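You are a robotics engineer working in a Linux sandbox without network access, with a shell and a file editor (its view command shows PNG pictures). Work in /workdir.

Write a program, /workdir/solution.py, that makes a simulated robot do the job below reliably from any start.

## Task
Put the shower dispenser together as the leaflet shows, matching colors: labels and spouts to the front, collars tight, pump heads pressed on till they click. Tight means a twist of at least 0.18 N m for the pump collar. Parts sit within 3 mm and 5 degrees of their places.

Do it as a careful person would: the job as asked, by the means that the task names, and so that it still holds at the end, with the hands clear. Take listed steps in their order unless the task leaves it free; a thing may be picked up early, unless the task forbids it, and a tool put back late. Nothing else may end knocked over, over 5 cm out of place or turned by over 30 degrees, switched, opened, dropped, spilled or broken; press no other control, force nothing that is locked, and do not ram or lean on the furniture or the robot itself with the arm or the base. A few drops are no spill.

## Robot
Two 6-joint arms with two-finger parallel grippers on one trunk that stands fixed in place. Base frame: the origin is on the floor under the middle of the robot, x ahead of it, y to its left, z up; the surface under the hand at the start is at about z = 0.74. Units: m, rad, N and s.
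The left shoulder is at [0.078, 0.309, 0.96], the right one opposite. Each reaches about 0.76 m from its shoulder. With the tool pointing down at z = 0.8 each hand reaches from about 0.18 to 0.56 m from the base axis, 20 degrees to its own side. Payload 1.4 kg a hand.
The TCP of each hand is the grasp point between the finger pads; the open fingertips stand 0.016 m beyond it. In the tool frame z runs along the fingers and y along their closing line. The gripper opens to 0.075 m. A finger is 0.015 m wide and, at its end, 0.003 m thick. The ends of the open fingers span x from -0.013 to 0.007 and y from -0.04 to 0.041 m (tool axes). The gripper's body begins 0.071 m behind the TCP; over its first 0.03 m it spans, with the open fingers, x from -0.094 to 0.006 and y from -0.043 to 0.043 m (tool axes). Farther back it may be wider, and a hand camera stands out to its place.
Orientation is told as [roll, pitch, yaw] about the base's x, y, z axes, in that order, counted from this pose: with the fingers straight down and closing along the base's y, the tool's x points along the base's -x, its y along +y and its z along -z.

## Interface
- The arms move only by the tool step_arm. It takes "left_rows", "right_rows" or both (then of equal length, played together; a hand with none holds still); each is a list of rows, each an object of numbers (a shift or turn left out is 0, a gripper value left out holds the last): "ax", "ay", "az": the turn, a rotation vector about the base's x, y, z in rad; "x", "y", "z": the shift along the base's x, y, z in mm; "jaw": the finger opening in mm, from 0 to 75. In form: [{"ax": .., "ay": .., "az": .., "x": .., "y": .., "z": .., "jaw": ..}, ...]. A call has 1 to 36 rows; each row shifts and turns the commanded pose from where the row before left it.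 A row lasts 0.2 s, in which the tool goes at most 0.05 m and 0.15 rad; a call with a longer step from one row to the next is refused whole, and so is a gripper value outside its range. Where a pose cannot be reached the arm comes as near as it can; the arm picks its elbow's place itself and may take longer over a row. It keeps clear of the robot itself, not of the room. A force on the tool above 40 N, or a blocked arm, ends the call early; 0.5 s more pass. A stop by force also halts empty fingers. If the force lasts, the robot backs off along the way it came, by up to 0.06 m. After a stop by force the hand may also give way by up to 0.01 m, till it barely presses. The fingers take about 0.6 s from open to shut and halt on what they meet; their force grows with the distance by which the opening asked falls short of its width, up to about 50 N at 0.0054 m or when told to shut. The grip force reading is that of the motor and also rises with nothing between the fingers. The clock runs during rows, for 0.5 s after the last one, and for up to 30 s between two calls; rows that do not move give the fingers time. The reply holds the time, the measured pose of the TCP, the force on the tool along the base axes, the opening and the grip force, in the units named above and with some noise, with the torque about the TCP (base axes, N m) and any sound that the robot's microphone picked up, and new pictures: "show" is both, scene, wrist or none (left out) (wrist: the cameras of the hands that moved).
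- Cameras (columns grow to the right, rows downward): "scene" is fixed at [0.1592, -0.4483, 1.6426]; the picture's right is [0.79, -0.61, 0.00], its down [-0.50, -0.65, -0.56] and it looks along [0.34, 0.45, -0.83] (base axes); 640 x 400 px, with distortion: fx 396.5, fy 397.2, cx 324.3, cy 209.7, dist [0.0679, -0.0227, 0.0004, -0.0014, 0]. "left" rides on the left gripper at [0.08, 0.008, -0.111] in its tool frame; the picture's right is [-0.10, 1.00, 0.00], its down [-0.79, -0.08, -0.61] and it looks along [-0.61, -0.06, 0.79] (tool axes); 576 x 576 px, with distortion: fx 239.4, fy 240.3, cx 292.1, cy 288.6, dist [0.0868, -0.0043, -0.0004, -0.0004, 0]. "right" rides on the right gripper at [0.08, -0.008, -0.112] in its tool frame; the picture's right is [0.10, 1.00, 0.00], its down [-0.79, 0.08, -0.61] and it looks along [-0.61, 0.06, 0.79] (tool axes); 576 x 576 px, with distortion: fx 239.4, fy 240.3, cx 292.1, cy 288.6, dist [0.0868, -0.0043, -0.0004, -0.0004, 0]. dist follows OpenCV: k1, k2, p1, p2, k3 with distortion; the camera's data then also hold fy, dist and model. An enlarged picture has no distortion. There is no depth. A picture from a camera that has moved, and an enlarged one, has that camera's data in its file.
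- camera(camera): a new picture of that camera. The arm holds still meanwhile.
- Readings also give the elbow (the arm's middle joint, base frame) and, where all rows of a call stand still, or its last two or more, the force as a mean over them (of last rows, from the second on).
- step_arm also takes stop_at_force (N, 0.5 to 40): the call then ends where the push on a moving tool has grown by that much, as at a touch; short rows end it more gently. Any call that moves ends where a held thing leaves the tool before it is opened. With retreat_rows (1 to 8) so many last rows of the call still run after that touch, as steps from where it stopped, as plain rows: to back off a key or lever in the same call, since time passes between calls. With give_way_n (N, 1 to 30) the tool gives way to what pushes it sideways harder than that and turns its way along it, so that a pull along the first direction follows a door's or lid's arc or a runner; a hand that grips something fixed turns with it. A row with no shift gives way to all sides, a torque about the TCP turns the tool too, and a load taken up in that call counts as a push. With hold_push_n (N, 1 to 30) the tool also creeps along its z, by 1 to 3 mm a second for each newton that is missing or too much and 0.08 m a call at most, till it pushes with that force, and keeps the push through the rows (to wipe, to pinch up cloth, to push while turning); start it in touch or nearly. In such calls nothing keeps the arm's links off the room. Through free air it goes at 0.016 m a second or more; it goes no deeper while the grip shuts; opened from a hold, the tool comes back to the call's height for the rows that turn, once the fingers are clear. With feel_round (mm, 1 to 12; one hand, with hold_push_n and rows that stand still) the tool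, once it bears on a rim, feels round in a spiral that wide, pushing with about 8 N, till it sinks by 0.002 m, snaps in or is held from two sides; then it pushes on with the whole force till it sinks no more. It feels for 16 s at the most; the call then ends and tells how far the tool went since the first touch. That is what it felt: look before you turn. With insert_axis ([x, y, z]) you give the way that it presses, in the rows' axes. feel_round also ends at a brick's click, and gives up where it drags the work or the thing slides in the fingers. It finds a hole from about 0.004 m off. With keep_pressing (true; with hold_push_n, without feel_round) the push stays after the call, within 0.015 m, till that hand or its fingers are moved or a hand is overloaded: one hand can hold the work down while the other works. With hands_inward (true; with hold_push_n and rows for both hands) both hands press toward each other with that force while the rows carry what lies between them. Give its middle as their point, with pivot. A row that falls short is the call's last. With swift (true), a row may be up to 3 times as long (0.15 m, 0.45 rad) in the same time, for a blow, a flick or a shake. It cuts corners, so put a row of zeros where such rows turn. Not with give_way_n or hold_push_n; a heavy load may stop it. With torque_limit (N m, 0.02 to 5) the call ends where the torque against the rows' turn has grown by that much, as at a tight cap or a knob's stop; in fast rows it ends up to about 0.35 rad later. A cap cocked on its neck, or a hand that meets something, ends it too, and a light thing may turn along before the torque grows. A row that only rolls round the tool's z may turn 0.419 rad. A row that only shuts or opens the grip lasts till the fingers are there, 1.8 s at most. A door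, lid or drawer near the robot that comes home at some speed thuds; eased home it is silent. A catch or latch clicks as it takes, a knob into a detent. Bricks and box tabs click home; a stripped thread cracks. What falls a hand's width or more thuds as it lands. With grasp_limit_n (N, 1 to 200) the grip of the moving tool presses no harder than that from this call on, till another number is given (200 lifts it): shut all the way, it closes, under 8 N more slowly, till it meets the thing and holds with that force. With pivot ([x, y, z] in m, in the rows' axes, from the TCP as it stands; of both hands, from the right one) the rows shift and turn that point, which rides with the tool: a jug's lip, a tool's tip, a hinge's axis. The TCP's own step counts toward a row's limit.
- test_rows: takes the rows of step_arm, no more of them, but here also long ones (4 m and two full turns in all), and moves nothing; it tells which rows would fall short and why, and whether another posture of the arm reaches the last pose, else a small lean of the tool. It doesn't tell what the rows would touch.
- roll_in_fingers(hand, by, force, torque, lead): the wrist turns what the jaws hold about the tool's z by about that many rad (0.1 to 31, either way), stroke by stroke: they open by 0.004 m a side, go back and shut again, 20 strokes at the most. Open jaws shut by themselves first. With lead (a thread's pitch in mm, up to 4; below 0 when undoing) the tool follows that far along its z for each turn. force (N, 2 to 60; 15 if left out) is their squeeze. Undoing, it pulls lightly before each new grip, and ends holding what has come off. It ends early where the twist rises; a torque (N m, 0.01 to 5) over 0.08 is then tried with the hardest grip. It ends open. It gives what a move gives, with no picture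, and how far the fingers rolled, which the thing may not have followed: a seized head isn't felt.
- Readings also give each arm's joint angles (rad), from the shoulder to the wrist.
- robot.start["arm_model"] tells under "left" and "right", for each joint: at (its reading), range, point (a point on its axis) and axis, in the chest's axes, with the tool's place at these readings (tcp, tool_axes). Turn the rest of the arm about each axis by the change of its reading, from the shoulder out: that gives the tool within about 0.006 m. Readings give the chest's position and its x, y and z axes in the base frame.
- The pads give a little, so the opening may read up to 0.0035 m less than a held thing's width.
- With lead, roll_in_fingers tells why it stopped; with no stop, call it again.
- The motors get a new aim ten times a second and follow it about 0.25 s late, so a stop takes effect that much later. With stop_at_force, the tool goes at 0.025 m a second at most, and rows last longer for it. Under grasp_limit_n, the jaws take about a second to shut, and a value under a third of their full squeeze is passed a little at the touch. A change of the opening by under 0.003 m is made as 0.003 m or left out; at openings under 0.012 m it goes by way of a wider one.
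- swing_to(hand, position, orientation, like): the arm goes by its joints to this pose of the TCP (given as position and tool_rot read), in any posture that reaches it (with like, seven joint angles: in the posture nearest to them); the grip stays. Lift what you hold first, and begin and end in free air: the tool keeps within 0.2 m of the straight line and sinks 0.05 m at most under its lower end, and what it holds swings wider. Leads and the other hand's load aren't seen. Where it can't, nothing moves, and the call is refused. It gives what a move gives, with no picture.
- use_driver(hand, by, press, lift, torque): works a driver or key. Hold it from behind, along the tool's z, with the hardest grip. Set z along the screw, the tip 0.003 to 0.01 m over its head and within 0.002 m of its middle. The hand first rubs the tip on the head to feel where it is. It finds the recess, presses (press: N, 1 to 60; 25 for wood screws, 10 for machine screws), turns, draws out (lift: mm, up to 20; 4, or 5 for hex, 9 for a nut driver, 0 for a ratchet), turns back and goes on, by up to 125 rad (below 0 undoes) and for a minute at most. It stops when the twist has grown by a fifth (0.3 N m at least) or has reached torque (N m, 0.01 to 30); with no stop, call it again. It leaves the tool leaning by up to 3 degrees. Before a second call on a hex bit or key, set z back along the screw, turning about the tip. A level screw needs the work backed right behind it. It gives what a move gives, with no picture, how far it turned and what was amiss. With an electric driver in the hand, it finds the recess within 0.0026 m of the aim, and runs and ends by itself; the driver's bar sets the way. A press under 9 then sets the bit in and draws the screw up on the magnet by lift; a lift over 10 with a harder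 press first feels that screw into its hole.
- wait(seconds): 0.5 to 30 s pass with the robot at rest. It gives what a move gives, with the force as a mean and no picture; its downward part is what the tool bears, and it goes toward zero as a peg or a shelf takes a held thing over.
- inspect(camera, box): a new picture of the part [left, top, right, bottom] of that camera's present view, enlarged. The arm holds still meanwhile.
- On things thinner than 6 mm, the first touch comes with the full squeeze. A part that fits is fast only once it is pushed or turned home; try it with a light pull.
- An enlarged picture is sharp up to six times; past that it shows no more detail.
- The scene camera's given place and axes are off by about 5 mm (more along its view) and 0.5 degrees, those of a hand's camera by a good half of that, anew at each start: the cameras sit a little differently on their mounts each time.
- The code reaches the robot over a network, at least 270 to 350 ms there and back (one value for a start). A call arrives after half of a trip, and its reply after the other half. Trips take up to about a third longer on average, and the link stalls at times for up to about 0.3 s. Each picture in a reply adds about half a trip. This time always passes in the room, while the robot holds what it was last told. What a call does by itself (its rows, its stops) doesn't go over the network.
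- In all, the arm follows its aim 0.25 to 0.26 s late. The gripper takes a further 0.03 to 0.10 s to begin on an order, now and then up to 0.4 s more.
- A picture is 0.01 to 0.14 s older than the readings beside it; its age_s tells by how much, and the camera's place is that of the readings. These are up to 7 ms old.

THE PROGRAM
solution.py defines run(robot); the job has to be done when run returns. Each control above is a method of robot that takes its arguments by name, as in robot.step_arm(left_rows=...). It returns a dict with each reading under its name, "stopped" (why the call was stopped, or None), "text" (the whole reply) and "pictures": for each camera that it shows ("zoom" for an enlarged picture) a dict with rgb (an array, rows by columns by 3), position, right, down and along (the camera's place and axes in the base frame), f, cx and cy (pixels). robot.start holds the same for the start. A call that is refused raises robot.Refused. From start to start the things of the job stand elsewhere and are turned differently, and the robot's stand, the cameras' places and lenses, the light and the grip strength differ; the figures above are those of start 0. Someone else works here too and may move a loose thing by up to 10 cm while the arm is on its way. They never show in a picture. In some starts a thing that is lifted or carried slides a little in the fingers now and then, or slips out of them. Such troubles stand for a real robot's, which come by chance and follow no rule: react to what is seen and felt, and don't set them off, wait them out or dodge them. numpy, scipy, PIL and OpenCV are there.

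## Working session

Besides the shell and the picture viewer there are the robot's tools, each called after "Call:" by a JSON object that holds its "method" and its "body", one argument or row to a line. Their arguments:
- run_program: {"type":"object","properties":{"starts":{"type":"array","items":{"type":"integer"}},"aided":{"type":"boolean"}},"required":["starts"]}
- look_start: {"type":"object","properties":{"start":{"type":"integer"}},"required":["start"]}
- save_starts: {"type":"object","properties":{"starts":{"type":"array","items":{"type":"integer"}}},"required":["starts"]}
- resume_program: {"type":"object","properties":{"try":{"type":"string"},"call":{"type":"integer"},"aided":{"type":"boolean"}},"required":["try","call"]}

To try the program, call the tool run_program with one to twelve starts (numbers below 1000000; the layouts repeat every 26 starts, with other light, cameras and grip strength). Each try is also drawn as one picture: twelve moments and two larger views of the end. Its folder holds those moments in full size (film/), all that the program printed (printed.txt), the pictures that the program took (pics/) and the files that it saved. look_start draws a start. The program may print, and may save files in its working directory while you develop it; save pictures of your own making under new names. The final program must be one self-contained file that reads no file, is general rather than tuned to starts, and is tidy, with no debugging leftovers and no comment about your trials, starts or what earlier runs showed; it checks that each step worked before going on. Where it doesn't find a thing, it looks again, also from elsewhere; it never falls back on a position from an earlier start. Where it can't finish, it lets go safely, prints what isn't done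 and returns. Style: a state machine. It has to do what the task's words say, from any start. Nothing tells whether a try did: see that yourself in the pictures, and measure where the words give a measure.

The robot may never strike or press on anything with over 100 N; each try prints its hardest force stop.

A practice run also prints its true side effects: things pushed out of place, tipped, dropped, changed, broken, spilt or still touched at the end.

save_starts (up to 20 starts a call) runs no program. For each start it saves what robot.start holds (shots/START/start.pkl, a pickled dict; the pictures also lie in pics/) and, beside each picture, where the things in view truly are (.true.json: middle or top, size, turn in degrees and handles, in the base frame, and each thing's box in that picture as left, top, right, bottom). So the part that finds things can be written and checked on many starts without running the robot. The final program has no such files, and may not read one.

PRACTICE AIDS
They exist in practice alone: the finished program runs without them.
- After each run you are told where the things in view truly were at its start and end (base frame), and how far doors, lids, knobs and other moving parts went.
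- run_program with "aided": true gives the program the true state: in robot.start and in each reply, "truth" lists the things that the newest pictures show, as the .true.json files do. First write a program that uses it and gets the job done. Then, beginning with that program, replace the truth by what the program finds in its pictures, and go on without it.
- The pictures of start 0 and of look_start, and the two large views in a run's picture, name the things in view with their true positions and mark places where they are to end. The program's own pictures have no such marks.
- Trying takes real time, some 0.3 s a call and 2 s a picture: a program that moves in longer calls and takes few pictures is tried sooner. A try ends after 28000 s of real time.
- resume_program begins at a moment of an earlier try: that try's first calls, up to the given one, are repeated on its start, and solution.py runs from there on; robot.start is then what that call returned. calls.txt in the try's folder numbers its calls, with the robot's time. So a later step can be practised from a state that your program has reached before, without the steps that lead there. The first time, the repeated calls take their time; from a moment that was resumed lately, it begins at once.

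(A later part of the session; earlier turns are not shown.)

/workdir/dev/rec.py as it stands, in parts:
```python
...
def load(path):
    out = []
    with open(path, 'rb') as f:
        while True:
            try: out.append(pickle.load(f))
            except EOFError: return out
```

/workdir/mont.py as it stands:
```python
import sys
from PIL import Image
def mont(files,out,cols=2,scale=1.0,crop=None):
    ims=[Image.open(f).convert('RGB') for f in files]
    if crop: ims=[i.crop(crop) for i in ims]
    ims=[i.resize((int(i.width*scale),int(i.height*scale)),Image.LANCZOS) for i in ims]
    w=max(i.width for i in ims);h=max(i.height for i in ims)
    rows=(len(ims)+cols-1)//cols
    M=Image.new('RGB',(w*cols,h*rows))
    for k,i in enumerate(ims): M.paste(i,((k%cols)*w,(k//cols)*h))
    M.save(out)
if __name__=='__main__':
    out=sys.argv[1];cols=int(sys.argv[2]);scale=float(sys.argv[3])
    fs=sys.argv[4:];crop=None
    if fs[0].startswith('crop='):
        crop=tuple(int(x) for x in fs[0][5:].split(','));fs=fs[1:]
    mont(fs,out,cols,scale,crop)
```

```bash
cd /workdir && cat dev/kin.py dev/mesh.py dev/simple.py dev/rec.py dev/tools.py dev/mont.py
```

```text
import numpy as np
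from scipy.spatial.transform import Rotation

DOWN = np.diag([-1.0, 1.0, -1.0])
SIDE = {'left': 1.0, 'right': -1.0}
UPPER, FORE, WRIST = 0.264, np.array([0.245, 0.06]), 0.074
TCP = np.array([0.044, 0.0, 0.1663])
LOW = np.array([-2.5, -1.536, 0.035, -1.536, -1.536, -2.059])
HIGH = np.array([2.5, 2.059, 3.054, 1.536, 1.536, 2.059])

def rot(v):
    return Rotation.from_rotvec(v).as_matrix()
def rotvec(R):
    return Rotation.from_matrix(R).as_rotvec()
def rx(a): c, s = np.cos(a), np.sin(a); return np.array([[1, 0, 0], [0, c, -s], [0, s, c]])
def ry(a): c, s = np.cos(a), np.sin(a); return np.array([[c, 0, s], [0, 1, 0], [-s, 0, c]])
def rz(a): c, s = np.cos(a), np.sin(a); return np.array([[c, -s, 0], [s, c, 0], [0, 0, 1]])
def pose(R=None, p=(0, 0, 0)):
    T = np.eye(4)
    if R is not None: T[:3, :3] = R
    T[:3, 3] = p
    return T
def inv(T):
    return pose(T[:3, :3].T, -T[:3, :3].T @ T[:3, 3])
def tool(p, yaw=0.0, lean=0.0, roll=0.0):
    return pose(rz(yaw) @ ry(-lean) @ rz(roll) @ DOWN, p)
def read_pose(r, hand):
    return pose(Rotation.from_euler('xyz', r[hand + '_tool_rot']).as_matrix() @ DOWN, r[hand + '_position'])
def read_joints(r, hand):
    q, s = r[hand + '_joint angles'], SIDE[hand]
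    return np.array([-s * q[0], q[1], q[3], q[4], s * (q[5] - np.pi / 2), s * q[6]])
def fk(hand, q, full=False):
    base = np.array([0.06, 0.3 * SIDE[hand], 0.96])
    Z = rz(q[0])
    sh = base + Z @ [0.02, 0, 0]
    el = sh + Z @ ry(q[1]) @ [0, 0, UPPER]
    w1 = el + Z @ ry(q[1] + q[2] - np.pi / 2) @ [FORE[0], 0, FORE[1]]
    A = Z @ ry(q[1] + q[2] + q[3] - np.pi)
    w2 = w1 + A @ [0, 0, -WRIST]
    R = A @ rx(q[4]) @ rz(q[5]) @ DOWN
    T = pose(R, w2 + R @ TCP)
    if full:
        return T, np.array([base, sh, el, w1, w2, w2]), np.array([[0, 0, 1], Z[:, 1], Z[:, 1], Z[:, 1], A[:, 0], -R[:, 2]])
    return T
def ik(hand, T):
    """Joints for poses (..., 4, 4) and how far they are from any limit (rad; negative: out of reach)."""
    R, p = T[..., :3, :3], T[..., :3, 3]
    w = p - R @ TCP - [0.06, 0.3 * SIDE[hand], 0.96]
    yaw = np.arctan2(w[..., 1], w[..., 0])
    c, s = np.cos(yaw)[..., None], np.sin(yaw)[..., None]
    M = R @ DOWN
    m0, m1, m2 = c * M[..., 0, :] + s * M[..., 1, :], -s * M[..., 0, :] + c * M[..., 1, :], M[..., 2, :]
    pitch = np.arctan2(m0[..., 2], m2[..., 2])
    b = -np.arcsin(np.clip(m1[..., 2], -1, 1))
    roll = np.arctan2(m1[..., 0], m1[..., 1])
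    r = np.hypot(w[..., 0], w[..., 1]) - 0.02 + WRIST * np.sin(pitch)
    z = w[..., 2] + WRIST * np.cos(pitch)
    fore, bend = np.hypot(*FORE), np.arctan2(FORE[1], FORE[0])
    d = np.hypot(r, z)
    k = (d * d - UPPER ** 2 - fore ** 2) / (2 * UPPER * fore)
    e = np.arccos(np.clip(k, -1, 1))
    q1 = np.arctan2(r, z) - np.arctan2(fore * np.sin(e), UPPER + fore * np.cos(e))
    q2 = e + bend
    q = np.stack([yaw, q1, q2, pitch + np.pi - q1 - q2, b, roll], -1)
    margin = np.minimum(np.minimum(q - LOW, HIGH - q).min(-1), (UPPER + fore - d) / 0.1)
    return q, margin
import cv2
import numpy as np
from kin import *

def circle(r, z, n=32, at=(0.0, 0.0)):
    a = np.arange(n) * 2 * np.pi / n
    return np.c_[at[0] + r * np.cos(a), at[1] + r * np.sin(a), np.full(n, z)]

def rect(x0, x1, y0, y1, z, r=0.0):
    """Counter-clockwise outline of a rectangle with corners of radius r."""
    a = np.linspace(0, np.pi / 2, 5) if r else np.zeros(1)
    corners = [(x1 - r, y1 - r), (x0 + r, y1 - r), (x0 + r, y0 + r), (x1 - r, y0 + r)]
    return np.vstack([np.c_[x + r * np.cos(a + k * np.pi / 2), y + r * np.sin(a + k * np.pi / 2), np.full(len(a), z)]
                      for k, (x, y) in enumerate(corners)])

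def lathe(profile, n=32, at=(0.0, 0.0)):
    return [circle(max(r, 1e-3), z, n, at) for r, z in profile]

def capped(rings, bottom=True, top=True):
    def cap(ring):
        return ring.mean(0) + (ring - ring.mean(0)) * 1e-3
    return [cap(rings[0])] * bottom + list(rings) + [cap(rings[-1])] * top

def block(x0, x1, y0, y1, z0, z1, r=0.0):
    return capped([rect(x0, x1, y0, y1, z0, r), rect(x0, x1, y0, y1, z1, r)])

class Mesh:
    """A surface made of lofts (lists of equally long rings, in mm). Keeps its edges and triangles in m."""
    def __init__(self, lofts, plain=()):
        ends, normals, tris, part = [], [], [], []
        for k, rings in enumerate(list(lofts) + list(plain)):
            V = np.array(rings, float) * 1e-3
            W = np.roll(V, -1, 1)
            N = np.cross(W[1:] - V[:-1], V[1:] - W[:-1])
            N /= np.linalg.norm(N, axis=2, keepdims=True) + 1e-30
            tris += [np.stack([V[:-1], W[:-1], W[1:]], 2).reshape(-1, 3, 3), np.stack([V[:-1], W[1:], V[1:]], 2).reshape(-1, 3, 3)]
            if k < len(lofts):
                ends += [np.stack([V[1:-1], W[1:-1]], 2).reshape(-1, 2, 3), np.stack([V[:-1], V[1:]], 2).reshape(-1, 2, 3)]
                normals += [np.stack([N[:-1], N[1:]], 2).reshape(-1, 2, 3), np.stack([np.roll(N, 1, 1), N], 2).reshape(-1, 2, 3)]
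                part += [np.full(len(ends[-2]) + len(ends[-1]), k)]
        self.ends, self.normals, self.part = np.vstack(ends), np.vstack(normals), np.concatenate(part)
        tris = np.vstack(tris)
        self.tris = tris[np.linalg.norm(np.cross(tris[:, 1] - tris[:, 0], tris[:, 2] - tris[:, 0]), axis=1) > 1e-8]
        self.sharp = (self.normals[:, 0] * self.normals[:, 1]).sum(1) < 0.5
        points = self.tris.reshape(-1, 3)
        self.low, self.high = points.min(0), points.max(0)

def apply(T, P):
    return P @ T[:3, :3].T + T[:3, 3]

def hidden(P, tris, slack=0.0008):
    """Which camera-frame points lie behind any of the camera-frame triangles."""
    out = np.zeros(len(P), bool)
    if not len(P):
        return out
    n = np.cross(tris[:, 1] - tris[:, 0], tris[:, 2] - tris[:, 0])
    d = (n * tris[:, 0]).sum(1)
    keep = (d < 0) & (tris[:, :, 2].max(1) > 0.005)
    uv, pv = tris[:, :, :2] / np.maximum(tris[:, :, 2:], 1e-3), P[:, :2] / P[:, 2:]
    keep &= (tris[:, :, 2].min(1) < 0.005) | ((uv.max(1) >= pv.min(0)) & (uv.min(1) <= pv.max(0))).all(1)
    tris, n, d = tris[keep], n[keep], d[keep]
    inside = np.ones((len(P), len(tris)), bool)
    for k in range(3):
        inside &= P @ np.cross(tris[:, k], tris[:, (k + 1) % 3]).T <= 0
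    i, j = np.nonzero(inside)
    t = d[j] / np.minimum((P[i] * n[j]).sum(1), -1e-20)
    out[i[(1 - t) * np.linalg.norm(P[i], axis=1) > slack]] = True
    return out

class Picture:
    """A picture with its lens figures and the camera pose that was read."""
    def __init__(self, raw):
        self.rgb = np.ascontiguousarray(raw['rgb'])
        self.f = np.array([raw['f'], raw.get('fy') or raw['f']], float)
        self.c = np.array([raw['cx'], raw['cy']], float) - 0.5
        self.dist = np.zeros(5) if raw.get('dist') is None else np.array(raw['dist'], float)
        self.size = np.array(self.rgb.shape[1::-1])
        u, _, vt = np.linalg.svd(np.c_[raw['right'], raw['down'], raw['along']])
        self.read = pose(u @ vt, raw['position'])
        self.log = np.log(cv2.GaussianBlur(self.rgb.astype(np.float32), (0, 0), 0.7) + 10)
        self.cache = {}

    def project(self, P):
        xy = P[..., :2] / np.maximum(P[..., 2:], 1e-3)
        if self.dist.any():
            k1, k2, p1, p2, k3 = self.dist
            x, y = xy[..., 0], xy[..., 1]
            r2 = np.minimum(x * x + y * y, 3.0)
            xy = xy * (1 + r2 * (k1 + r2 * (k2 + r2 * k3)))[..., None] + np.stack(
                [2 * p1 * x * y + p2 * (r2 + 2 * x * x), p1 * (r2 + 2 * y * y) + 2 * p2 * x * y], -1)
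        return xy * self.f + self.c

    def rays(self, uv):
        """Camera-frame directions, with z = 1, of pixels."""
        uv = np.asarray(uv, float)
        d = np.concatenate([(uv - self.c) / self.f, np.ones(uv.shape[:-1] + (1,))], -1)
        for _ in range(12 if self.dist.any() else 0):
            d[..., :2] += 0.8 * (uv - self.project(d)) / self.f
        return d

    def inside(self, uv, border=0):
        return ((uv >= border) & (uv <= self.size - 1 - border)).all(-1)

def sample(image, uv):
    m = uv.reshape(len(uv), -1, 2).astype(np.float32)
    return cv2.remap(image, m, None, cv2.INTER_LINEAR, borderMode=cv2.BORDER_REPLICATE).reshape(uv.shape[:-1] + image.shape[2:])

def outline(mesh, T, pic, blockers=None, step=5.0, border=3, most=900):
    """Points on the visible edges of a mesh at camera-frame pose T: edge number, place along it, picture normal, is silhouette."""
    A, B = apply(T, mesh.ends[:, 0]), apply(T, mesh.ends[:, 1])
    N = mesh.normals @ T[:3, :3].T
    facing = (N * (A + B)[:, None]).sum(2) < 0
    rim = facing[:, 0] != facing[:, 1]
    e = np.nonzero((rim | (mesh.sharp & facing[:, 0])) & (A[:, 2] > 0.02) & (B[:, 2] > 0.02))[0]
    length = np.linalg.norm(pic.project(B[e]) - pic.project(A[e]), axis=1) + 1e-9
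    total = np.r_[0, np.cumsum(length)]
    step = max(step, total[-1] / (8 * most))
    s = np.arange(step / 2, total[-1], step)
    k = np.searchsorted(total, s) - 1
    e, t = e[k], (s - total[k]) / length[k]
    t = t * A[e, 2] / (t * A[e, 2] + (1 - t) * B[e, 2])
    P = A[e] + (B[e] - A[e]) * t[:, None]
    uv = pic.project(P)
    run = pic.project(P + (B[e] - A[e]) * 1e-3) - uv
    n = np.c_[run[:, 1], -run[:, 0]] / (np.linalg.norm(run, axis=1, keepdims=True) + 1e-12)
    n *= np.where(((pic.project(P + 1e-4 * N[e].sum(1)) - uv) * n).sum(1) < 0, -1, 1)[:, None]
    ok = np.nonzero(pic.inside(uv, border))[0]
    ok = ok[::1 + len(ok) // (2 * most)]
    tris = apply(T, mesh.tris)
    ok = ok[~hidden(P[ok], tris if blockers is None else np.vstack([tris, blockers]))]
    return e[ok], t[ok], n[ok], rim[e[ok]]

def points(mesh, e, t):
    return mesh.ends[e, 0] + (mesh.ends[e, 1] - mesh.ends[e, 0]) * t[:, None]
from kin import *
class Arm:
    def __init__(self, robot, hand):
        self.robot, self.hand = robot, hand
        self.cmd = read_pose(robot.start, hand); self.r = robot.start
    @property
    def at(self): return read_pose(self.r, self.hand)
    def rows(self, T, speed=0.04, turn=0.12, n=None):
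        d = T[:3, 3] - self.cmd[:3, 3]; v = rotvec(T[:3, :3] @ self.cmd[:3, :3].T)
        n = n or max(1, int(np.ceil(max(np.linalg.norm(d) / speed, np.linalg.norm(v) / turn))))
        self.cmd = T.copy()
        return [dict(x=d[0]*1e3/n, y=d[1]*1e3/n, z=d[2]*1e3/n, ax=v[0]/n, ay=v[1]/n, az=v[2]/n) for _ in range(n)]
    def play(self, rows, **kw):
        for i in range(0, len(rows), 36):
            self.r = self.robot.step_arm(**{self.hand + '_rows': [{k: float(v) for k, v in r.items()} for r in rows[i:i+36]]}, **kw)
            if self.r['stopped']: print('STOP', self.r['stopped'])
        return self.r
    def go(self, T, speed=0.04, hold=1, **kw):
        m = ik(self.hand, T)[1]
        if m < 0: print('unreachable', m)
        return self.play(self.rows(T, speed) + [{'x': 0}] * hold, **kw)
    def jaw(self, w, **kw): return self.play([{'jaw': w}], **kw)
    def err(self, T=None):
        T = self.cmd if T is None else T
        A = self.at
        return np.r_[(A[:3, 3] - T[:3, 3]) * 1e3, np.degrees(rotvec(A[:3, :3] @ T[:3, :3].T))].round(2)
    def errq(self):
        return np.degrees(ik(self.hand, self.at)[0] - ik(self.hand, self.cmd)[0]).round(2)
def pix(pic, P):
    d = np.array(P) - pic['position']
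    return np.array([pic['cx'] + pic['f'] * d @ pic['right'] / (d @ pic['along']), pic['cy'] + pic['f'] * d @ pic['down'] / (d @ pic['along'])])
CAM = {'left': np.array([0.0795, 0.0077, -0.1115]), 'right': np.array([0.0795, -0.0077, -0.1115])}
def zoom_at(robot, cam, base, P, size):
    """enlarged picture round P, size metres across"""
    d = np.array(P) - base['position']; z = d @ base['along']
    x, y = d @ base['right'] / z, d @ base['down'] / z
    r2 = x*x + y*y; k = 1 + base['dist'][0]*r2 + base['dist'][1]*r2*r2
    u, v = base['cx'] + base['f']*x*k, base['cy'] + base['f']*y*k
    H, W = base['rgb'].shape[:2]
    h = max(base['f'] * size / z / 2, H / 12); w = h * W / H
    h=min(h,H/2);w=min(w,W/2)
    u = np.clip(u, w, W - w); v = np.clip(v, h, H - h)
    return robot.inspect(camera=cam, box=[int(u - w), int(v - h), int(u + w), int(v + h)])['pictures']['zoom']
def view(P, yaw, lean, ahead, up=0.0):
    """tool pose whose camera has P on the ray through the TCP, `ahead` beyond it; up>0 puts P toward the picture's top"""
    T = tool([0,0,0], yaw, lean)
    ray = np.array([-0.08, 0, 0.111]); ray /= np.linalg.norm(ray)
    T[:3, 3] = np.array(P) - T[:3, :3] @ (ray * ahead + np.array([0.81,0,0.58]) * up)
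    return T
"""Development only: records every call and reply."""
import time, pickle, cv2, numpy as np
def pack(r):
    r = dict(r)
    ps = {}
    for k, p in (r.get('pictures') or {}).items():
        p = dict(p); p['png'] = cv2.imencode('.png', p.pop('rgb'), [cv2.IMWRITE_PNG_COMPRESSION, 1])[1]; ps[k] = p
    r['pictures'] = ps
    return r
def unpack(r):
    r = dict(r); ps = {}
    for k, p in r['pictures'].items():
        p = dict(p); p['rgb'] = cv2.imdecode(p.pop('png'), 1); ps[k] = p
    r['pictures'] = ps
    return r
class Rec:
    def __init__(self, robot, path='rec.pkl'):
        self._r = robot; self.Refused = robot.Refused; self.start = robot.start
        self._f = open(path, 'wb'); self.n = 0; self.tag = None; self.last = robot.start
        self._put('start', {}, robot.start)
    def _put(self, name, kw, r):
        pickle.dump((self.n, name, kw, pack(r), self.tag), self._f); self._f.flush()
    def __getattr__(self, name):
        def call(**kw):
            self.n += 1
            t = time.time(); r = getattr(self._r, name)(**kw); r['real'] = time.time() - t; r['cpu'] = time.process_time()
            self._put(name, kw, r); self.last = r
            return r
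        return call
def load(path):
    out = []
    with open(path, 'rb') as f:
        while True:
            try: out.append(pickle.load(f))
            except EOFError: return out
"""development helpers"""
import pickle,numpy as np,cv2
from mesh import *
import rec
from PIL import Image
np.set_printoptions(precision=3,suppress=True,linewidth=200)
def pics(run):
    out={};state=None
    for n,name,kw,r,tag in rec.load(f'/workdir/runs/{run}/rec.pkl'):
        if 'left_position' in r: state=r
        for k,p in rec.unpack(r)['pictures'].items():
            P=Picture(p);P.cam=kw.get('camera',k) if k=='zoom' else k;P.state=state;P.zoom=k=='zoom';P.tag=tag;P.truth=r.get('truth')
            out[(n,k) if n==0 else n]=P
    return out
def draw(pic,items,scale=1,img=None):
    im=cv2.resize(pic.rgb if img is None else img,None,fx=scale,fy=scale,interpolation=cv2.INTER_CUBIC)
    for mesh,T in items:
        e,t,n,rim=outline(mesh,T,pic,step=4/scale)
        uv=(pic.project(apply(T,points(mesh,e,t)))+.5)*scale-.5
        for p,r in zip(uv,rim): im[int(round(p[1])),int(round(p[0]))]=(255,0,0) if r else (0,90,255);im[int(round(p[1])),min(int(round(p[0]))+1,im.shape[1]-1)]=(255,0,0) if r else (0,90,255)
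    return im
def save(ims,out,cols=3):
    h=max(i.shape[0] for i in ims);w=max(i.shape[1] for i in ims);rows=(len(ims)+cols-1)//cols
    M=np.zeros((rows*h,min(cols,len(ims))*w,3),np.uint8)
    for k,i in enumerate(ims): M[k//cols*h:k//cols*h+i.shape[0],k%cols*w:k%cols*w+i.shape[1]]=i
    Image.fromarray(M).save(out)cat: dev/mont.py: No such file or directory
```

```bash
cd /workdir && cat dev/calib.py && cat solution.py
```

```text
"""development: fit poses and shape parameters to pictures"""
from tools import *
def twist(v): return pose(rot(v[3:]),v[:3])
def profiles(pic,uv,n,R):
    s=np.arange(-R-1,R+2)
    tang=np.c_[-n[:,1],n[:,0]]
    g=uv[:,None,None]+n[:,None,None]*s[None,:,None,None]+tang[:,None,None]*np.array([-2,-1,0,1,2])[None,None,:,None]
    v=sample(pic.log,g).mean(2)
    lin=np.exp(v)
    return np.linalg.norm(v[:,2:]-v[:,:-2],axis=2)/2,np.linalg.norm(lin[:,2:]-lin[:,:-2],axis=2)/2
def match(pic,uv,n,R,sig):
    E,L=profiles(pic,uv,n,R+1)
    pk=(L[:,1:-1]>=L[:,:-2])&(L[:,1:-1]>L[:,2:])
    s=np.arange(-R,R+1)+np.clip(0.5*(L[:,:-2]-L[:,2:])/np.minimum(L[:,:-2]-2*L[:,1:-1]+L[:,2:],-1e-9),-.5,.5)
    e=E[:,1:-1];w=pk*e**2/(e**2+.05**2)*np.exp(-.5*(s/sig)**2)
    k=w.argmax(1);i=np.arange(len(k))
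    return s[i,k],w[i,k]
def joint(build,par,free,views,sigs=(8,5,3,2,1.5,1,1),fixed=None,prior=.5):
    """views: list of [pic,T,blockers]; par dict in mm"""
    par=dict(par);nf=len(free)
    for sig in sigs:
      for rep in range(2):
        m=build(**par);ms=[build(**{**par,k:par[k]+.05}) for k in free]
        n=nf+6*len(views);H=np.zeros((n,n));g=np.zeros(n);q=[]
        for i,v in enumerate(views):
            pic,T=v[:2];e,t,nn,rim=outline(m,T,pic,v[2] if len(v)>2 else None,step=3)
            X=points(m,e,t);uv=pic.project(apply(T,X))
            d,w=match(pic,uv,nn,int(2.5*sig+1),sig)
            J=np.zeros((len(d),n))
            for k,mm in enumerate(ms): J[:,k]=((pic.project(apply(T,points(mm,e,t)))-uv)*nn).sum(1)/.05
            for k in range(6): J[:,nf+6*i+k]=((pic.project(apply(T@twist(np.eye(6)[k]*1e-5),X))-uv)*nn).sum(1)/1e-5
            H+=J.T@(J*w[:,None]);g+=J.T@(w*d);q.append(w.mean())
        D=np.r_[np.full(nf,prior if sig<3 else 50*sig),np.tile([1e5]*3+[1e3]*3,len(views))]
        if fixed is not None: D[nf:]+=np.tile(fixed,len(views))
        x=np.linalg.solve(H+np.diag(D),g)
        for k,name in enumerate(free): par[name]+=x[k]
        for i,v in enumerate(views): v[1]=v[1]@twist(x[nf+6*i:nf+6*i+6])
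    sd=np.sqrt(np.diag(np.linalg.inv(H+np.diag(D))))[:nf]
    print(' '.join('%s=%.2f(%.2f)'%(k,par[k],s) for k,s in zip(free,sd)),np.round(q,2))
    return par
def shift_search(m,pic,T,R=40,blockers=None):
    """rotate the camera to the best 2D shift"""
    e,t,n,rim=outline(m,T,pic,blockers,step=6);uv=pic.project(apply(T,points(m,e,t)))
    L=cv2.GaussianBlur(pic.log,(0,0),1.5);gx=cv2.Sobel(L,cv2.CV_32F,1,0)/8;gy=cv2.Sobel(L,cv2.CV_32F,0,1)/8
    s=np.stack(np.meshgrid(np.arange(-R,R+1,2),np.arange(-R,R+1,2)),-1).reshape(-1,2)
    p=uv[:,None]+s[None]
    a,b=sample(gx,p),sample(gy,p)
    E=((a*n[:,None,None,0]+b*n[:,None,None,1])**2).sum(2);A=(a*a+b*b).sum(2)
    sc=((E/(A+1e-9))**3*E/(E+.02**2)).mean(0);sh=s[sc.argmax()]
    c=uv.mean(0);r0,r1=pic.rays(c),pic.rays(c+sh);r0/=np.linalg.norm(r0);r1/=np.linalg.norm(r1)
    return pose(rot(np.cross(r0,r1)))@T
def holder(xf=-62.5,xb=62.5,hy=107,bx=-11.5,by=107,zb=6,zt=36,sx=25.5,sh=26.8,sy=26.8,pitch=68,zl=12,lw=7,ly=98,zs=12,zf=6,xl=-62.5,r=4,rs=2,hyl=107,hys=106,z0=0):
    lofts=[[rect(bx-1,xb-1,-by+3,by-3,zb,r),rect(bx,xb,-by,by,zb,r),rect(bx,xb,-by,by,zt,r),rect(bx+1,xb-1,-by+1,by-1,zt,r)],
           [rect(xf+1,xb-1,-hy+1,hy-1,z0,r),rect(xf,xb,-hy,hy,z0,r),rect(xf,xb,-hy,hy,zb,r)],
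           block(xl,xl+lw,-hyl,hyl,zb,zl),block(xl+lw,bx,ly,hys,zb,zs),block(xl+lw,bx,-hys,-ly,zb,zs)]
    plain=[block(xf+1,xb-1,-hy+1,hy-1,z0,zb-.1),block(bx+1,sx-sh-.5,-by+1,by-1,1,zt-.1),block(sx+sh+.5,xb-1,-by+1,by-1,1,zt-.1)]
    for k in (-1,0,1):
        y=k*pitch
        lofts.append([rect(sx-sh-1,sx+sh+1,y-sy-1,y+sy+1,zt,rs),rect(sx-sh,sx+sh,y-sy,y+sy,zt,rs),rect(sx-sh,sx+sh,y-sy,y+sy,zf,rs),rect(sx-sh+1,sx+sh-1,y-sy+1,y+sy-1,zf,rs)])
    for a,b in ((-by+1,-pitch-sy-.5),(-pitch+sy+.5,-sy-.5),(sy+.5,pitch-sy-.5),(pitch+sy+.5,by-1)): plain.append(block(bx+1,xb-1,a,b,1,zt-.1))
    return Mesh(lofts,plain)
import inspect
def defaults(f): return {k:v.default for k,v in inspect.signature(f).parameters.items()}
def bottle(h=26,r=3,zs=103,rb=1.5,ins=2.5,zs2=106,zn=108,rn=11,rt=11.8,zt0=118,zt1=127,ro=10.8,ri=8.3,top=129):
    sq=lambda a,z,rr:rect(-a,a,-a,a,z,rr)
    body=capped([sq(h-rb,0,r-1),sq(h-.3*rb,.3*rb,r-.3),sq(h,rb,r),sq(h,zs,r),sq(h-.3*ins,zs+.7*(zs2-zs),r-.3),sq(h-ins,zs2,r-1),sq(rn-1,zn,rn-1.5)],top=False)
    neck=lathe([(rn+1,zn-.1),(rn,zn),(rn,zt0),(rt,zt0+1.5),(rt,zt1),(ro,top),(ri,top),(ri,zn)],48)
    return Mesh([body,neck])
def label(w=21,z0=40,z1=92,h=26.2):
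    return Mesh([[r[:,[2,0,1]]*[-1,-1,1] for r in block(-w,w,z0,z1,h-1,h)]])
def pump(rt=2.5,z1=69,z2=79,rb=7.2,zf=108,rf=11.5,zf2=110.5,rs=7,zs=124,rm=4,top=144,z0=0,rc=3):
    return Mesh([lathe([(0,z0),(rt*.5,z0),(rt,z0+2.5),(rt,z1),(rb,z2),(rb,zf),(rf,zf),(rf,zf2),(rs,zf2),(rs,zs-1),(rs-1,zs),(rm,zs),(rm,top-1.2),(rc,top),(0,top)],48)])
def collar(r=15.3,rh=7.4,top=18,zi=15.5,ri=12.5,rt=15.2):
    return Mesh([lathe([(ri,0),(r,0),(r,top-1.5),(rt,top),(rh,top),(rh,zi),(ri,zi),(ri,0),(r,0)],48)])
def head(r0=11,z0=10,r1=12.5,z1=11.5,zt=23,b=1.5,w=4,L=45.5,sz0=15,sz1=22,tz0=13,tz1=20):
    body=lathe([(0,0),(r0,0),(r0,z0),(r1,z1),(r1,zt-b),(r1-.3*b,zt-.3*b),(r1-b,zt),(0,zt)],48)
    sec=lambda x,a,c:np.array([[x,p[0],p[1]] for p in rect(-w,w,a,c,0,1.5)])
    return Mesh([body,capped([sec(-L,tz0,tz1),sec(-8,sz0,sz1)])])
def trough(hx=20.5,hy=95.5,top=15,r=4,bx=19,by=94,w=2,zf=2,rim=1.5):
    R=lambda a,b,z:rect(-a,a,-b,b,z,max(.5,r-(hx-a)*.5))
    return Mesh([capped([R(bx,by,0),R(bx+.3,by+.3,top-rim),R(hx,hy,top-rim),R(hx,hy,top),R(hx-w,hy-w,top),R(hx-w-.5,hy-w-.5,zf)])])
def yoke(hx=22,hy=100,t=6,rh=13,pitch=68):
    lofts=[[rect(-hx+1,hx-1,-hy+1,hy-1,0),rect(-hx,hx,-hy,hy,0),rect(-hx,hx,-hy,hy,t),rect(-hx+1,hx-1,-hy+1,hy-1,t)]]
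    plain=[]
    for k in (-1,0,1):
        lofts.append(lathe([(rh+1,t),(rh,t),(rh,0),(rh+1,0)],24,(0,k*pitch)))
        a=np.arange(24)*np.pi/12;c=np.c_[np.cos(a),np.sin(a)];c/=np.abs(c).max(1,keepdims=True)
        out=lambda z:np.c_[c[:,0]*(hx-.5),np.clip(k*pitch+c[:,1]*pitch/2,-hy+.5,hy-.5),np.full(24,z)]
        plain+= [[out(t),circle(rh+.5,t,24,(0,k*pitch))],[circle(rh+.5,0,24,(0,k*pitch)),out(0)]]
    return Mesh(lofts,plain)
def rack(hx=18,hy=85,top=119,t=8,lw=8,lx=18):
    return Mesh([block(-hx,hx,-hy,hy,top-t,top),block(-lx,lx,hy-lw,hy,0,top-t),block(-lx,lx,-hy,-hy+lw,0,top-t)])
def corrected(p,E):
    return p.read@E if p.cam!='scene' else p.read
def merge(items):
    import copy
    m=copy.copy(items[0][0])
    m.ends=np.vstack([apply(T,a.ends) for a,T in items]);m.normals=np.vstack([a.normals@T[:3,:3].T for a,T in items])
    m.sharp=np.concatenate([a.sharp for a,T in items]);m.tris=np.vstack([apply(T,a.tris) for a,T in items]);m.part=np.concatenate([a.part for a,T in items])
    return m
def fingers(w=75,x0=4.5,x1=6.5,xb=6.5,a0=-3,a1=-7,a2=-22,a3=-46,t0=2,t1=3.2,t2=7,t3=17,t4=33,z1=13,z2=-5,z3=-30,g2=0,g3=1,g4=3,dw=0):
    secs=[(-60,-90,xb,g4,t4),(z3,a3,xb,g3,t3),(z2,a2,xb,g2,t2),(z1,a1,x1,0,t1),(16,a0,x0,0,t0)]
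    h=w/2+dw
    m=Mesh([capped([rect(a,b,h+g,h+t,z) for z,a,b,g,t in secs]),capped([rect(a,b,-h-t,-h-g,z) for z,a,b,g,t in secs])])
    m.sharp[:]=False
    return m
import sys,time;sys.path.insert(0,'/workdir/dev')
from simple import *
from rec import Rec
np.set_printoptions(precision=4,suppress=True,linewidth=200)
d=np.radians
def run(robot):
    t0=time.time()
    robot=Rec(robot)
    y=[t for t in robot.start['truth'] if 'yoke' in t['name']][0]['centre']
    H=np.array([y[0]+.14,y[1]+.255,.77])
    arms={h:Arm(robot,h) for h in SIDE}
    park=lambda h:tool([0.22,0.5*SIDE[h],1.0],0.8*SIDE[h],d(20))
    for h in SIDE: arms[h].go(park(h))
    rng=np.random.default_rng(int(H[0]*1000+H[1]*7000))
    for h,A in arms.items():
        k=0
        while k<12:
            T=tool(H+[rng.uniform(-.16,.03),rng.uniform(-.2,.2),rng.uniform(.18,.27)],d(rng.uniform(-100,100)),d(rng.uniform(-5,50)))
            C=T[:3,3]+T[:3,:3]@CAM[h];v=T[:3,:3].T@(H-C);v/=np.linalg.norm(v)
            if ik(h,T)[1]<.15 or C[0]<.2 or C[2]<.97 or v@[-.2,0,.98]<.93: continue
            qs=[]
            for s in np.linspace(0,1,10):
                M=pose(rot(s*rotvec(T[:3,:3]@A.cmd[:3,:3].T))@A.cmd[:3,:3],A.cmd[:3,3]*(1-s)+T[:3,3]*s);qs.append(ik(h,M)[1])
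            if min(qs)<.05: continue
            A.go(T,hold=2);t=time.time();robot.camera(camera=h);print(round(time.time()-t,1),end=' ');k+=1
        A.go(tool([0.3,0.25*SIDE[h],1.0],0,d(20)));A.go(park(h))
    R,L=arms['right'],arms['left']
    R.go(tool([H[0]-.07,H[1]-.04,.96],d(0),d(35)))
    L.go(tool([H[0]-.06,H[1]+.13,.99],d(-70),d(40)))
    for w in (75,30,0):
        R.jaw(w);R.play([{'x':0}]*2);robot.camera(camera='right');t=time.time();robot.inspect(camera='right',box=[190,190,390,390]);print('z',round(time.time()-t,1),end=' ')
        if w==30:
            b=robot.camera(camera='left')['pictures']['left'];zoom_at(robot,'left',b,R.at[:3,3]-R.at[:3,2]*.03,.16)
            t=time.time();zoom_at(robot,'scene',robot.start['pictures']['scene'],R.at[:3,3]-R.at[:3,2]*.06,.25);print('s',round(time.time()-t,1))
    print(t0%10000,time.time()-t0,robot.n)
```

View /workdir/start0/pics/000_scene.png

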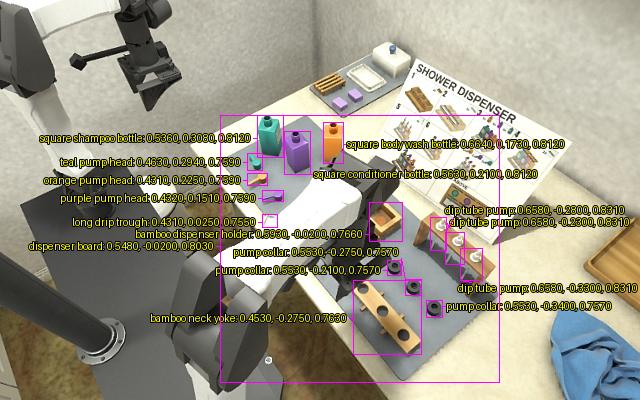

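```bash
cd /workdir && ls v runs/006_start7 runs/006_start7/pics shots/7 && cat mont.py && cat t.py t2.py t3.py && python3 -c "
import json
for t in json.load(open('start0/pics/000_scene.true.json')) if __import__('os').path.exists('start0/pics/000_scene.true.json') else []: print(t)"
```

```text
runs/006_start7:
calls.txt
film
film.png
pics
printed.txt
rec.pkl
solution.py

runs/006_start7/pics:
000_left.json
000_left.png
000_right.json
000_right.png
000_scene.json
000_scene.png
004_scene.json
004_scene.png
005_zoom.json
005_zoom.png
006_zoom.json
006_zoom.png
007_zoom.json
007_zoom.png
008_zoom.json
008_zoom.png
009_zoom.json
009_zoom.png
010_zoom.json
010_zoom.png
011_zoom.json
011_zoom.png
012_zoom.json
012_zoom.png
013_right.json
013_right.png
015_zoom.json
015_zoom.png
016_right.json
016_right.png
017_zoom.json
017_zoom.png
018_zoom.json
018_zoom.png
019_right.json
019_right.png
021_zoom.json
021_zoom.png
022_zoom.json
022_zoom.png
023_zoom.json
023_zoom.png
024_right.json
024_right.png
025_zoom.json
025_zoom.png
026_zoom.json
026_zoom.png
028_zoom.json
028_zoom.png
029_right.json
029_right.png
030_zoom.json
030_zoom.png
031_right.json
031_right.png
033_zoom.json
033_zoom.png
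034_right.json
034_right.png
035_zoom.json
035_zoom.png
036_right.json
036_right.png
038_zoom.json
038_zoom.png
039_zoom.json
039_zoom.png
041_left.json
041_left.png
043_left.json
043_left.png
044_zoom.json
044_zoom.png
045_zoom.json
045_zoom.png
046_left.json
046_left.png
048_zoom.json
048_zoom.png
049_left.json
049_left.png
050_zoom.json
050_zoom.png
051_left.json
051_left.png
053_zoom.json
053_zoom.png
054_left.json
054_left.png
055_zoom.json
055_zoom.png
056_zoom.json
056_zoom.png
057_zoom.json
057_zoom.png
058_left.json
058_left.png
060_left.json
060_left.png
061_zoom.json
061_zoom.png

shots/7:
pics
start.pkl

v:
a.png
b.png
c.png
import sys
from PIL import Image
def mont(files,out,cols=2,scale=1.0,crop=None):
    ims=[Image.open(f).convert('RGB') for f in files]
    if crop: ims=[i.crop(crop) for i in ims]
    ims=[i.resize((int(i.width*scale),int(i.height*scale)),Image.LANCZOS) for i in ims]
    w=max(i.width for i in ims);h=max(i.height for i in ims)
    rows=(len(ims)+cols-1)//cols
    M=Image.new('RGB',(w*cols,h*rows))
    for k,i in enumerate(ims): M.paste(i,((k%cols)*w,(k//cols)*h))
    M.save(out)
if __name__=='__main__':
    out=sys.argv[1];cols=int(sys.argv[2]);scale=float(sys.argv[3])
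    fs=sys.argv[4:];crop=None
    if fs[0].startswith('crop='):
        crop=tuple(int(x) for x in fs[0][5:].split(','));fs=fs[1:]
    mont(fs,out,cols,scale,crop)
import sys;sys.path.insert(0,'dev')
from calib import *
body=Mesh([block(-94,8,-50,50,-100,-58)])
views=[];ims=[]
par=defaults(fingers);par.pop('w')
free=['x0','x1','a0','a1','a2','a3','t0','t1','t2','t3','t4','z2','g2','g3','g4','dw']
G=[]
for s in (7,10,2,4):
    ps=pics(f'007_start{s}');g=[]
    for k in (60,64,71):
        p=ps[k];w=p.state['right_gripper_width']*1e3;g.append((p,w))
    T=inv(p.read)@read_pose(p.state,'right')
    G.append([g,shift_search(fingers(g[0][1]),g[0][0],T,30,apply(T,body.tris)),T])
for sig in (8,6,5,4,3,3,2,2,1.5,1.5,1,1,1):
    nf=len(free);n=nf+6*len(G);H=np.zeros((n,n));b=np.zeros(n);q=[]
    for i,(g,T,T0) in enumerate(G):
        for pic,w in g:
            m=fingers(w,**par);ms=[fingers(w,**{**par,k:par[k]+.05}) for k in free]
            e,t,nn,rim=outline(m,T,pic,apply(T,body.tris),step=3);X=points(m,e,t)
            if w<5: k=np.abs(X[:,1])>.0015+(0.016-X[:,2])*.1;e,t,nn,X=e[k],t[k],nn[k],X[k]
            uv=pic.project(apply(T,X));d,ww=match(pic,uv,nn,int(2.5*sig+1),sig);J=np.zeros((len(d),n))
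            for k,mm in enumerate(ms): J[:,k]=((pic.project(apply(T,points(mm,e,t)))-uv)*nn).sum(1)/.05
            for k in range(6): J[:,nf+6*i+k]=((pic.project(apply(T@twist(np.eye(6)[k]*1e-5),X))-uv)*nn).sum(1)/1e-5
            H+=J.T@(J*ww[:,None]);b+=J.T@(ww*d);q.append(ww.mean())
        D=inv(T0)@T;x=np.r_[D[:3,3],rotvec(D[:3,:3])];Pi=np.array([1/.003**2]*3+[1/.002**2]*3)*20
        sl=slice(nf+6*i,nf+6*i+6);H[sl,sl]+=np.diag(Pi);b[sl]-=Pi*x
    H[:nf,:nf]+=np.eye(nf)*5*sig;x=np.linalg.solve(H,b)
    for k,name in enumerate(free): par[name]+=x[k]
    for i,v in enumerate(G): v[1]=v[1]@twist(x[nf+6*i:nf+6*i+6])
print({k:round(float(v),1) for k,v in par.items()},np.round(q,2))
for g,T,T0 in G: D=inv(T0)@T;print(D[:3,3]*1e3,np.degrees(rotvec(D[:3,:3])),[w for p,w in g])
save([draw(p,[(fingers(w,**par),G[1][1])],1,np.uint8(255*(p.rgb/255.)**.6)) for p,w in G[1][0]],'v/a.png',3)
import sys;sys.path.insert(0,'dev')
from calib import *
from scipy.optimize import minimize
exec(open('t.py').read().split('data=pickle')[1].split('\n',1)[1].split('out={}')[0])
out=pickle.load(open('err007b.pkl','rb'))
D={}
for (s,h),(rows,Hc,x) in out.items():
    cmd=None;errs=[]
    for n,name,kw,r,tag in rec.load(f'runs/007_start{s}/rec.pkl'):
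        if n==0: cmd=read_pose(r,h)
        for row in kw.get(h+'_rows',[]):
            cmd=pose(rot([row.get(k,0) for k in('ax','ay','az')])@cmd[:3,:3],cmd[:3,3]+np.array([row.get(k,0) for k in 'xyz'])*1e-3)
        if 'left_position' in r: st=r
        if name=='camera' and kw['camera']==h: errs.append((read_joints(st,h),ik(h,cmd)[0]-read_joints(st,h)))
    Y=[];F={}
    for r in rows:
        q=r[1];e=[b for a,b in errs if np.abs(a-q).max()<1e-6][0]
        r0=res(h,r,x,Hc);J=np.array([(r0-res(h,r,x+np.eye(12)[k]*1e-5,Hc))/1e-5 for k in range(12)]).T
        Y.append(r0+J@x);g=grav(h,q)
        B=np.zeros((6,6));B[:3,:3]=np.eye(3)*1e3
        for k in range(3): B[:3,3+k]=np.cross(np.eye(3)[k],Hc[:3,3]-[.06,.3*SIDE[h],.92])*1e3;B[3+k,3+k]=57.3
        T,pts,ax=fk(h,q,True);Ls=np.array([np.r_[(pts[k+1]-pts[k])/np.linalg.norm(pts[k+1]-pts[k])*1e3,0,0,0] for k in (1,2,3)]).T
        f=dict(off=J[:,:6],mt=J[:,6:9],mr=J[:,9:],bt=B[:,:3],br=B[:,3:],link=Ls,grav=J[:,:6]*g,sgng=J[:,:6]*np.tanh(g/.3),fric=J[:,:6]*e*57,gain=J[:,:6]*(q-[0,.3,1.5,1,0,0]),s1=np.c_[J[:,:6]*np.sin(q),J[:,:6]*np.cos(q)],s2=np.c_[J[:,:6]*np.sin(2*q),J[:,:6]*np.cos(2*q)])
        for k,v in f.items(): F.setdefault(k,[]).append(v)
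    D[s,h]=(np.concatenate(Y),{k:np.vstack(v) for k,v in F.items()},[j for j in F['off']])
from scipy.linalg import block_diag
names=list(F)
def nll(z,names):
    tot=0
    for Y,F,Js in D.values():
        K=np.diag(np.tile(np.exp(2*np.r_[[z[0]]*3,[z[1]]*3]),len(Y)//6))+block_diag(*[J@J.T for J in Js])*np.exp(2*z[2])
        for k,n in enumerate(names): K=K+F[n]@F[n].T*np.exp(2*z[3+k])
        L=np.linalg.cholesky(K);a=np.linalg.solve(L,Y);tot+=np.log(np.diag(L)).sum()+.5*(len(Y)+6)*np.log(1+a@a/6)
    return tot
def run(ns):
    z=np.log([.5,.15,.001]+[.02 if n=='off' else .003 for n in ns]);r=minimize(nll,z,args=(ns,),method='L-BFGS-B')
    print(round(r.fun,1),np.exp(r.x[:2]),'white %.4f'%np.exp(r.x[2]),{n:round(float(np.exp(v)),4) for n,v in zip(ns,r.x[3:])})
base=['off','mt','mr'];run(base)
for n in names[3:]: run(base+[n])
run(names)
pickle.dump(D,open('errD.pkl','wb'))
import sys;sys.path.insert(0,'dev')
from calib import *
D=pickle.load(open('errD.pkl','rb'));out=pickle.load(open('err007b.pkl','rb'))
sd=dict(off=.0235,mt=.0029,mr=.003,bt=.006,br=.0093,grav=.0008,sgng=.0038,fric=.0033)
for (s,h),(Y,F,Js) in D.items():
    A=np.hstack([F[n]*v for n,v in sd.items()]);W=np.tile([1/.6]*3+[1/.17]*3,len(Y)//6)
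    x=np.linalg.solve((A*W[:,None]).T@(A*W[:,None])+np.eye(A.shape[1]),(A*W[:,None]).T@(Y*W))
    o=0;X={}
    for n,v in sd.items(): k=F[n].shape[1];X[n]=x[o:o+k]*v;o+=k
    st=pickle.load(open(f'shots/{s}/start.pkl','rb'));q=read_joints(st,h)
    def err(q):
        T=fk(h,q+X['off']);b=np.array([.06,.3*SIDE[h],.92]);return (rot(X['br'])@(T[:3,3]-b)+b+X['bt']-fk(h,q)[:3,3])*1e3
    print(s,h[0],'off',np.degrees(X['off']).round(1),'bt',(X['bt']*1e3).round(0),'br',np.degrees(X['br']).round(1),'mt',(X['mt']*1e3).round(1),'tcp0',err(q).round(0),'mid',err(out[s,h][0][0][1]).round(0))
    print('      grav',np.degrees(X['grav']).round(2),'sg',np.degrees(X['sgng']).round(2),'fr',np.degrees(X['fric']).round(2),'rms',np.sqrt(((Y-A@x).reshape(-1,6)**2).mean(0)).round(2))
# stiffness
X=[];Y=[]
for s in (7,10,2,4):
  cmd={};X=[];Y=[]
  for n,name,kw,r,tag in rec.load(f'runs/007_start{s}/rec.pkl'):
    for h in SIDE:
        if n==0: cmd[h]=read_pose(r,h)
        for row in kw.get(h+'_rows',[]):
            cmd[h]=pose(rot([row.get(k,0) for k in('ax','ay','az')])@cmd[h][:3,:3],cmd[h][:3,3]+np.array([row.get(k,0) for k in 'xyz'])*1e-3)
        if h+'_rows' in kw:
            q=read_joints(r,h);T,pts,ax=fk(h,q,True);Fv=np.array(r.get(h+'_mean force',r[h+'_contact_force']))
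            tau=np.array([np.cross(T[:3,3]-pts[j],Fv)@ax[j]+np.array(r[h+'_torque'])@ax[j] for j in range(6)])
            X.append(q-ik(h,cmd[h])[0]);Y.append(tau)
  X=np.array(X);Y=np.array(Y)
  print(s,'k',[np.polyfit(X[:,j],Y[:,j],1).round(2).tolist() for j in range(6)],'corr',[round(np.corrcoef(X[:,j],Y[:,j])[0,1],2) for j in range(6)])
  print('   lo',np.degrees(np.percentile(X,10,axis=0)).round(2),'hi',np.degrees(np.percentile(X,90,axis=0)).round(2))
```

```bash
cd /workdir && P=runs/006_start7/pics && python3 mont.py v/a.png 4 0.62 $P/016_right.png $P/017_zoom.png $P/021_zoom.png $P/025_zoom.png $P/026_zoom.png $P/030_zoom.png $P/035_zoom.png $P/038_zoom.png $P/044_zoom.png $P/050_zoom.png $P/055_zoom.png $P/061_zoom.png && python3 -c "
import json
for t in json.load(open('shots/7/pics/000_scene.true.json')): print(t)" 2>&1 | head -30; ls shots/7/pics
```

```text
time_s
things
000_left.json
000_left.png
000_left.true.json
000_right.json
000_right.png
000_right.true.json
000_scene.json
000_scene.png
000_scene.true.json
```

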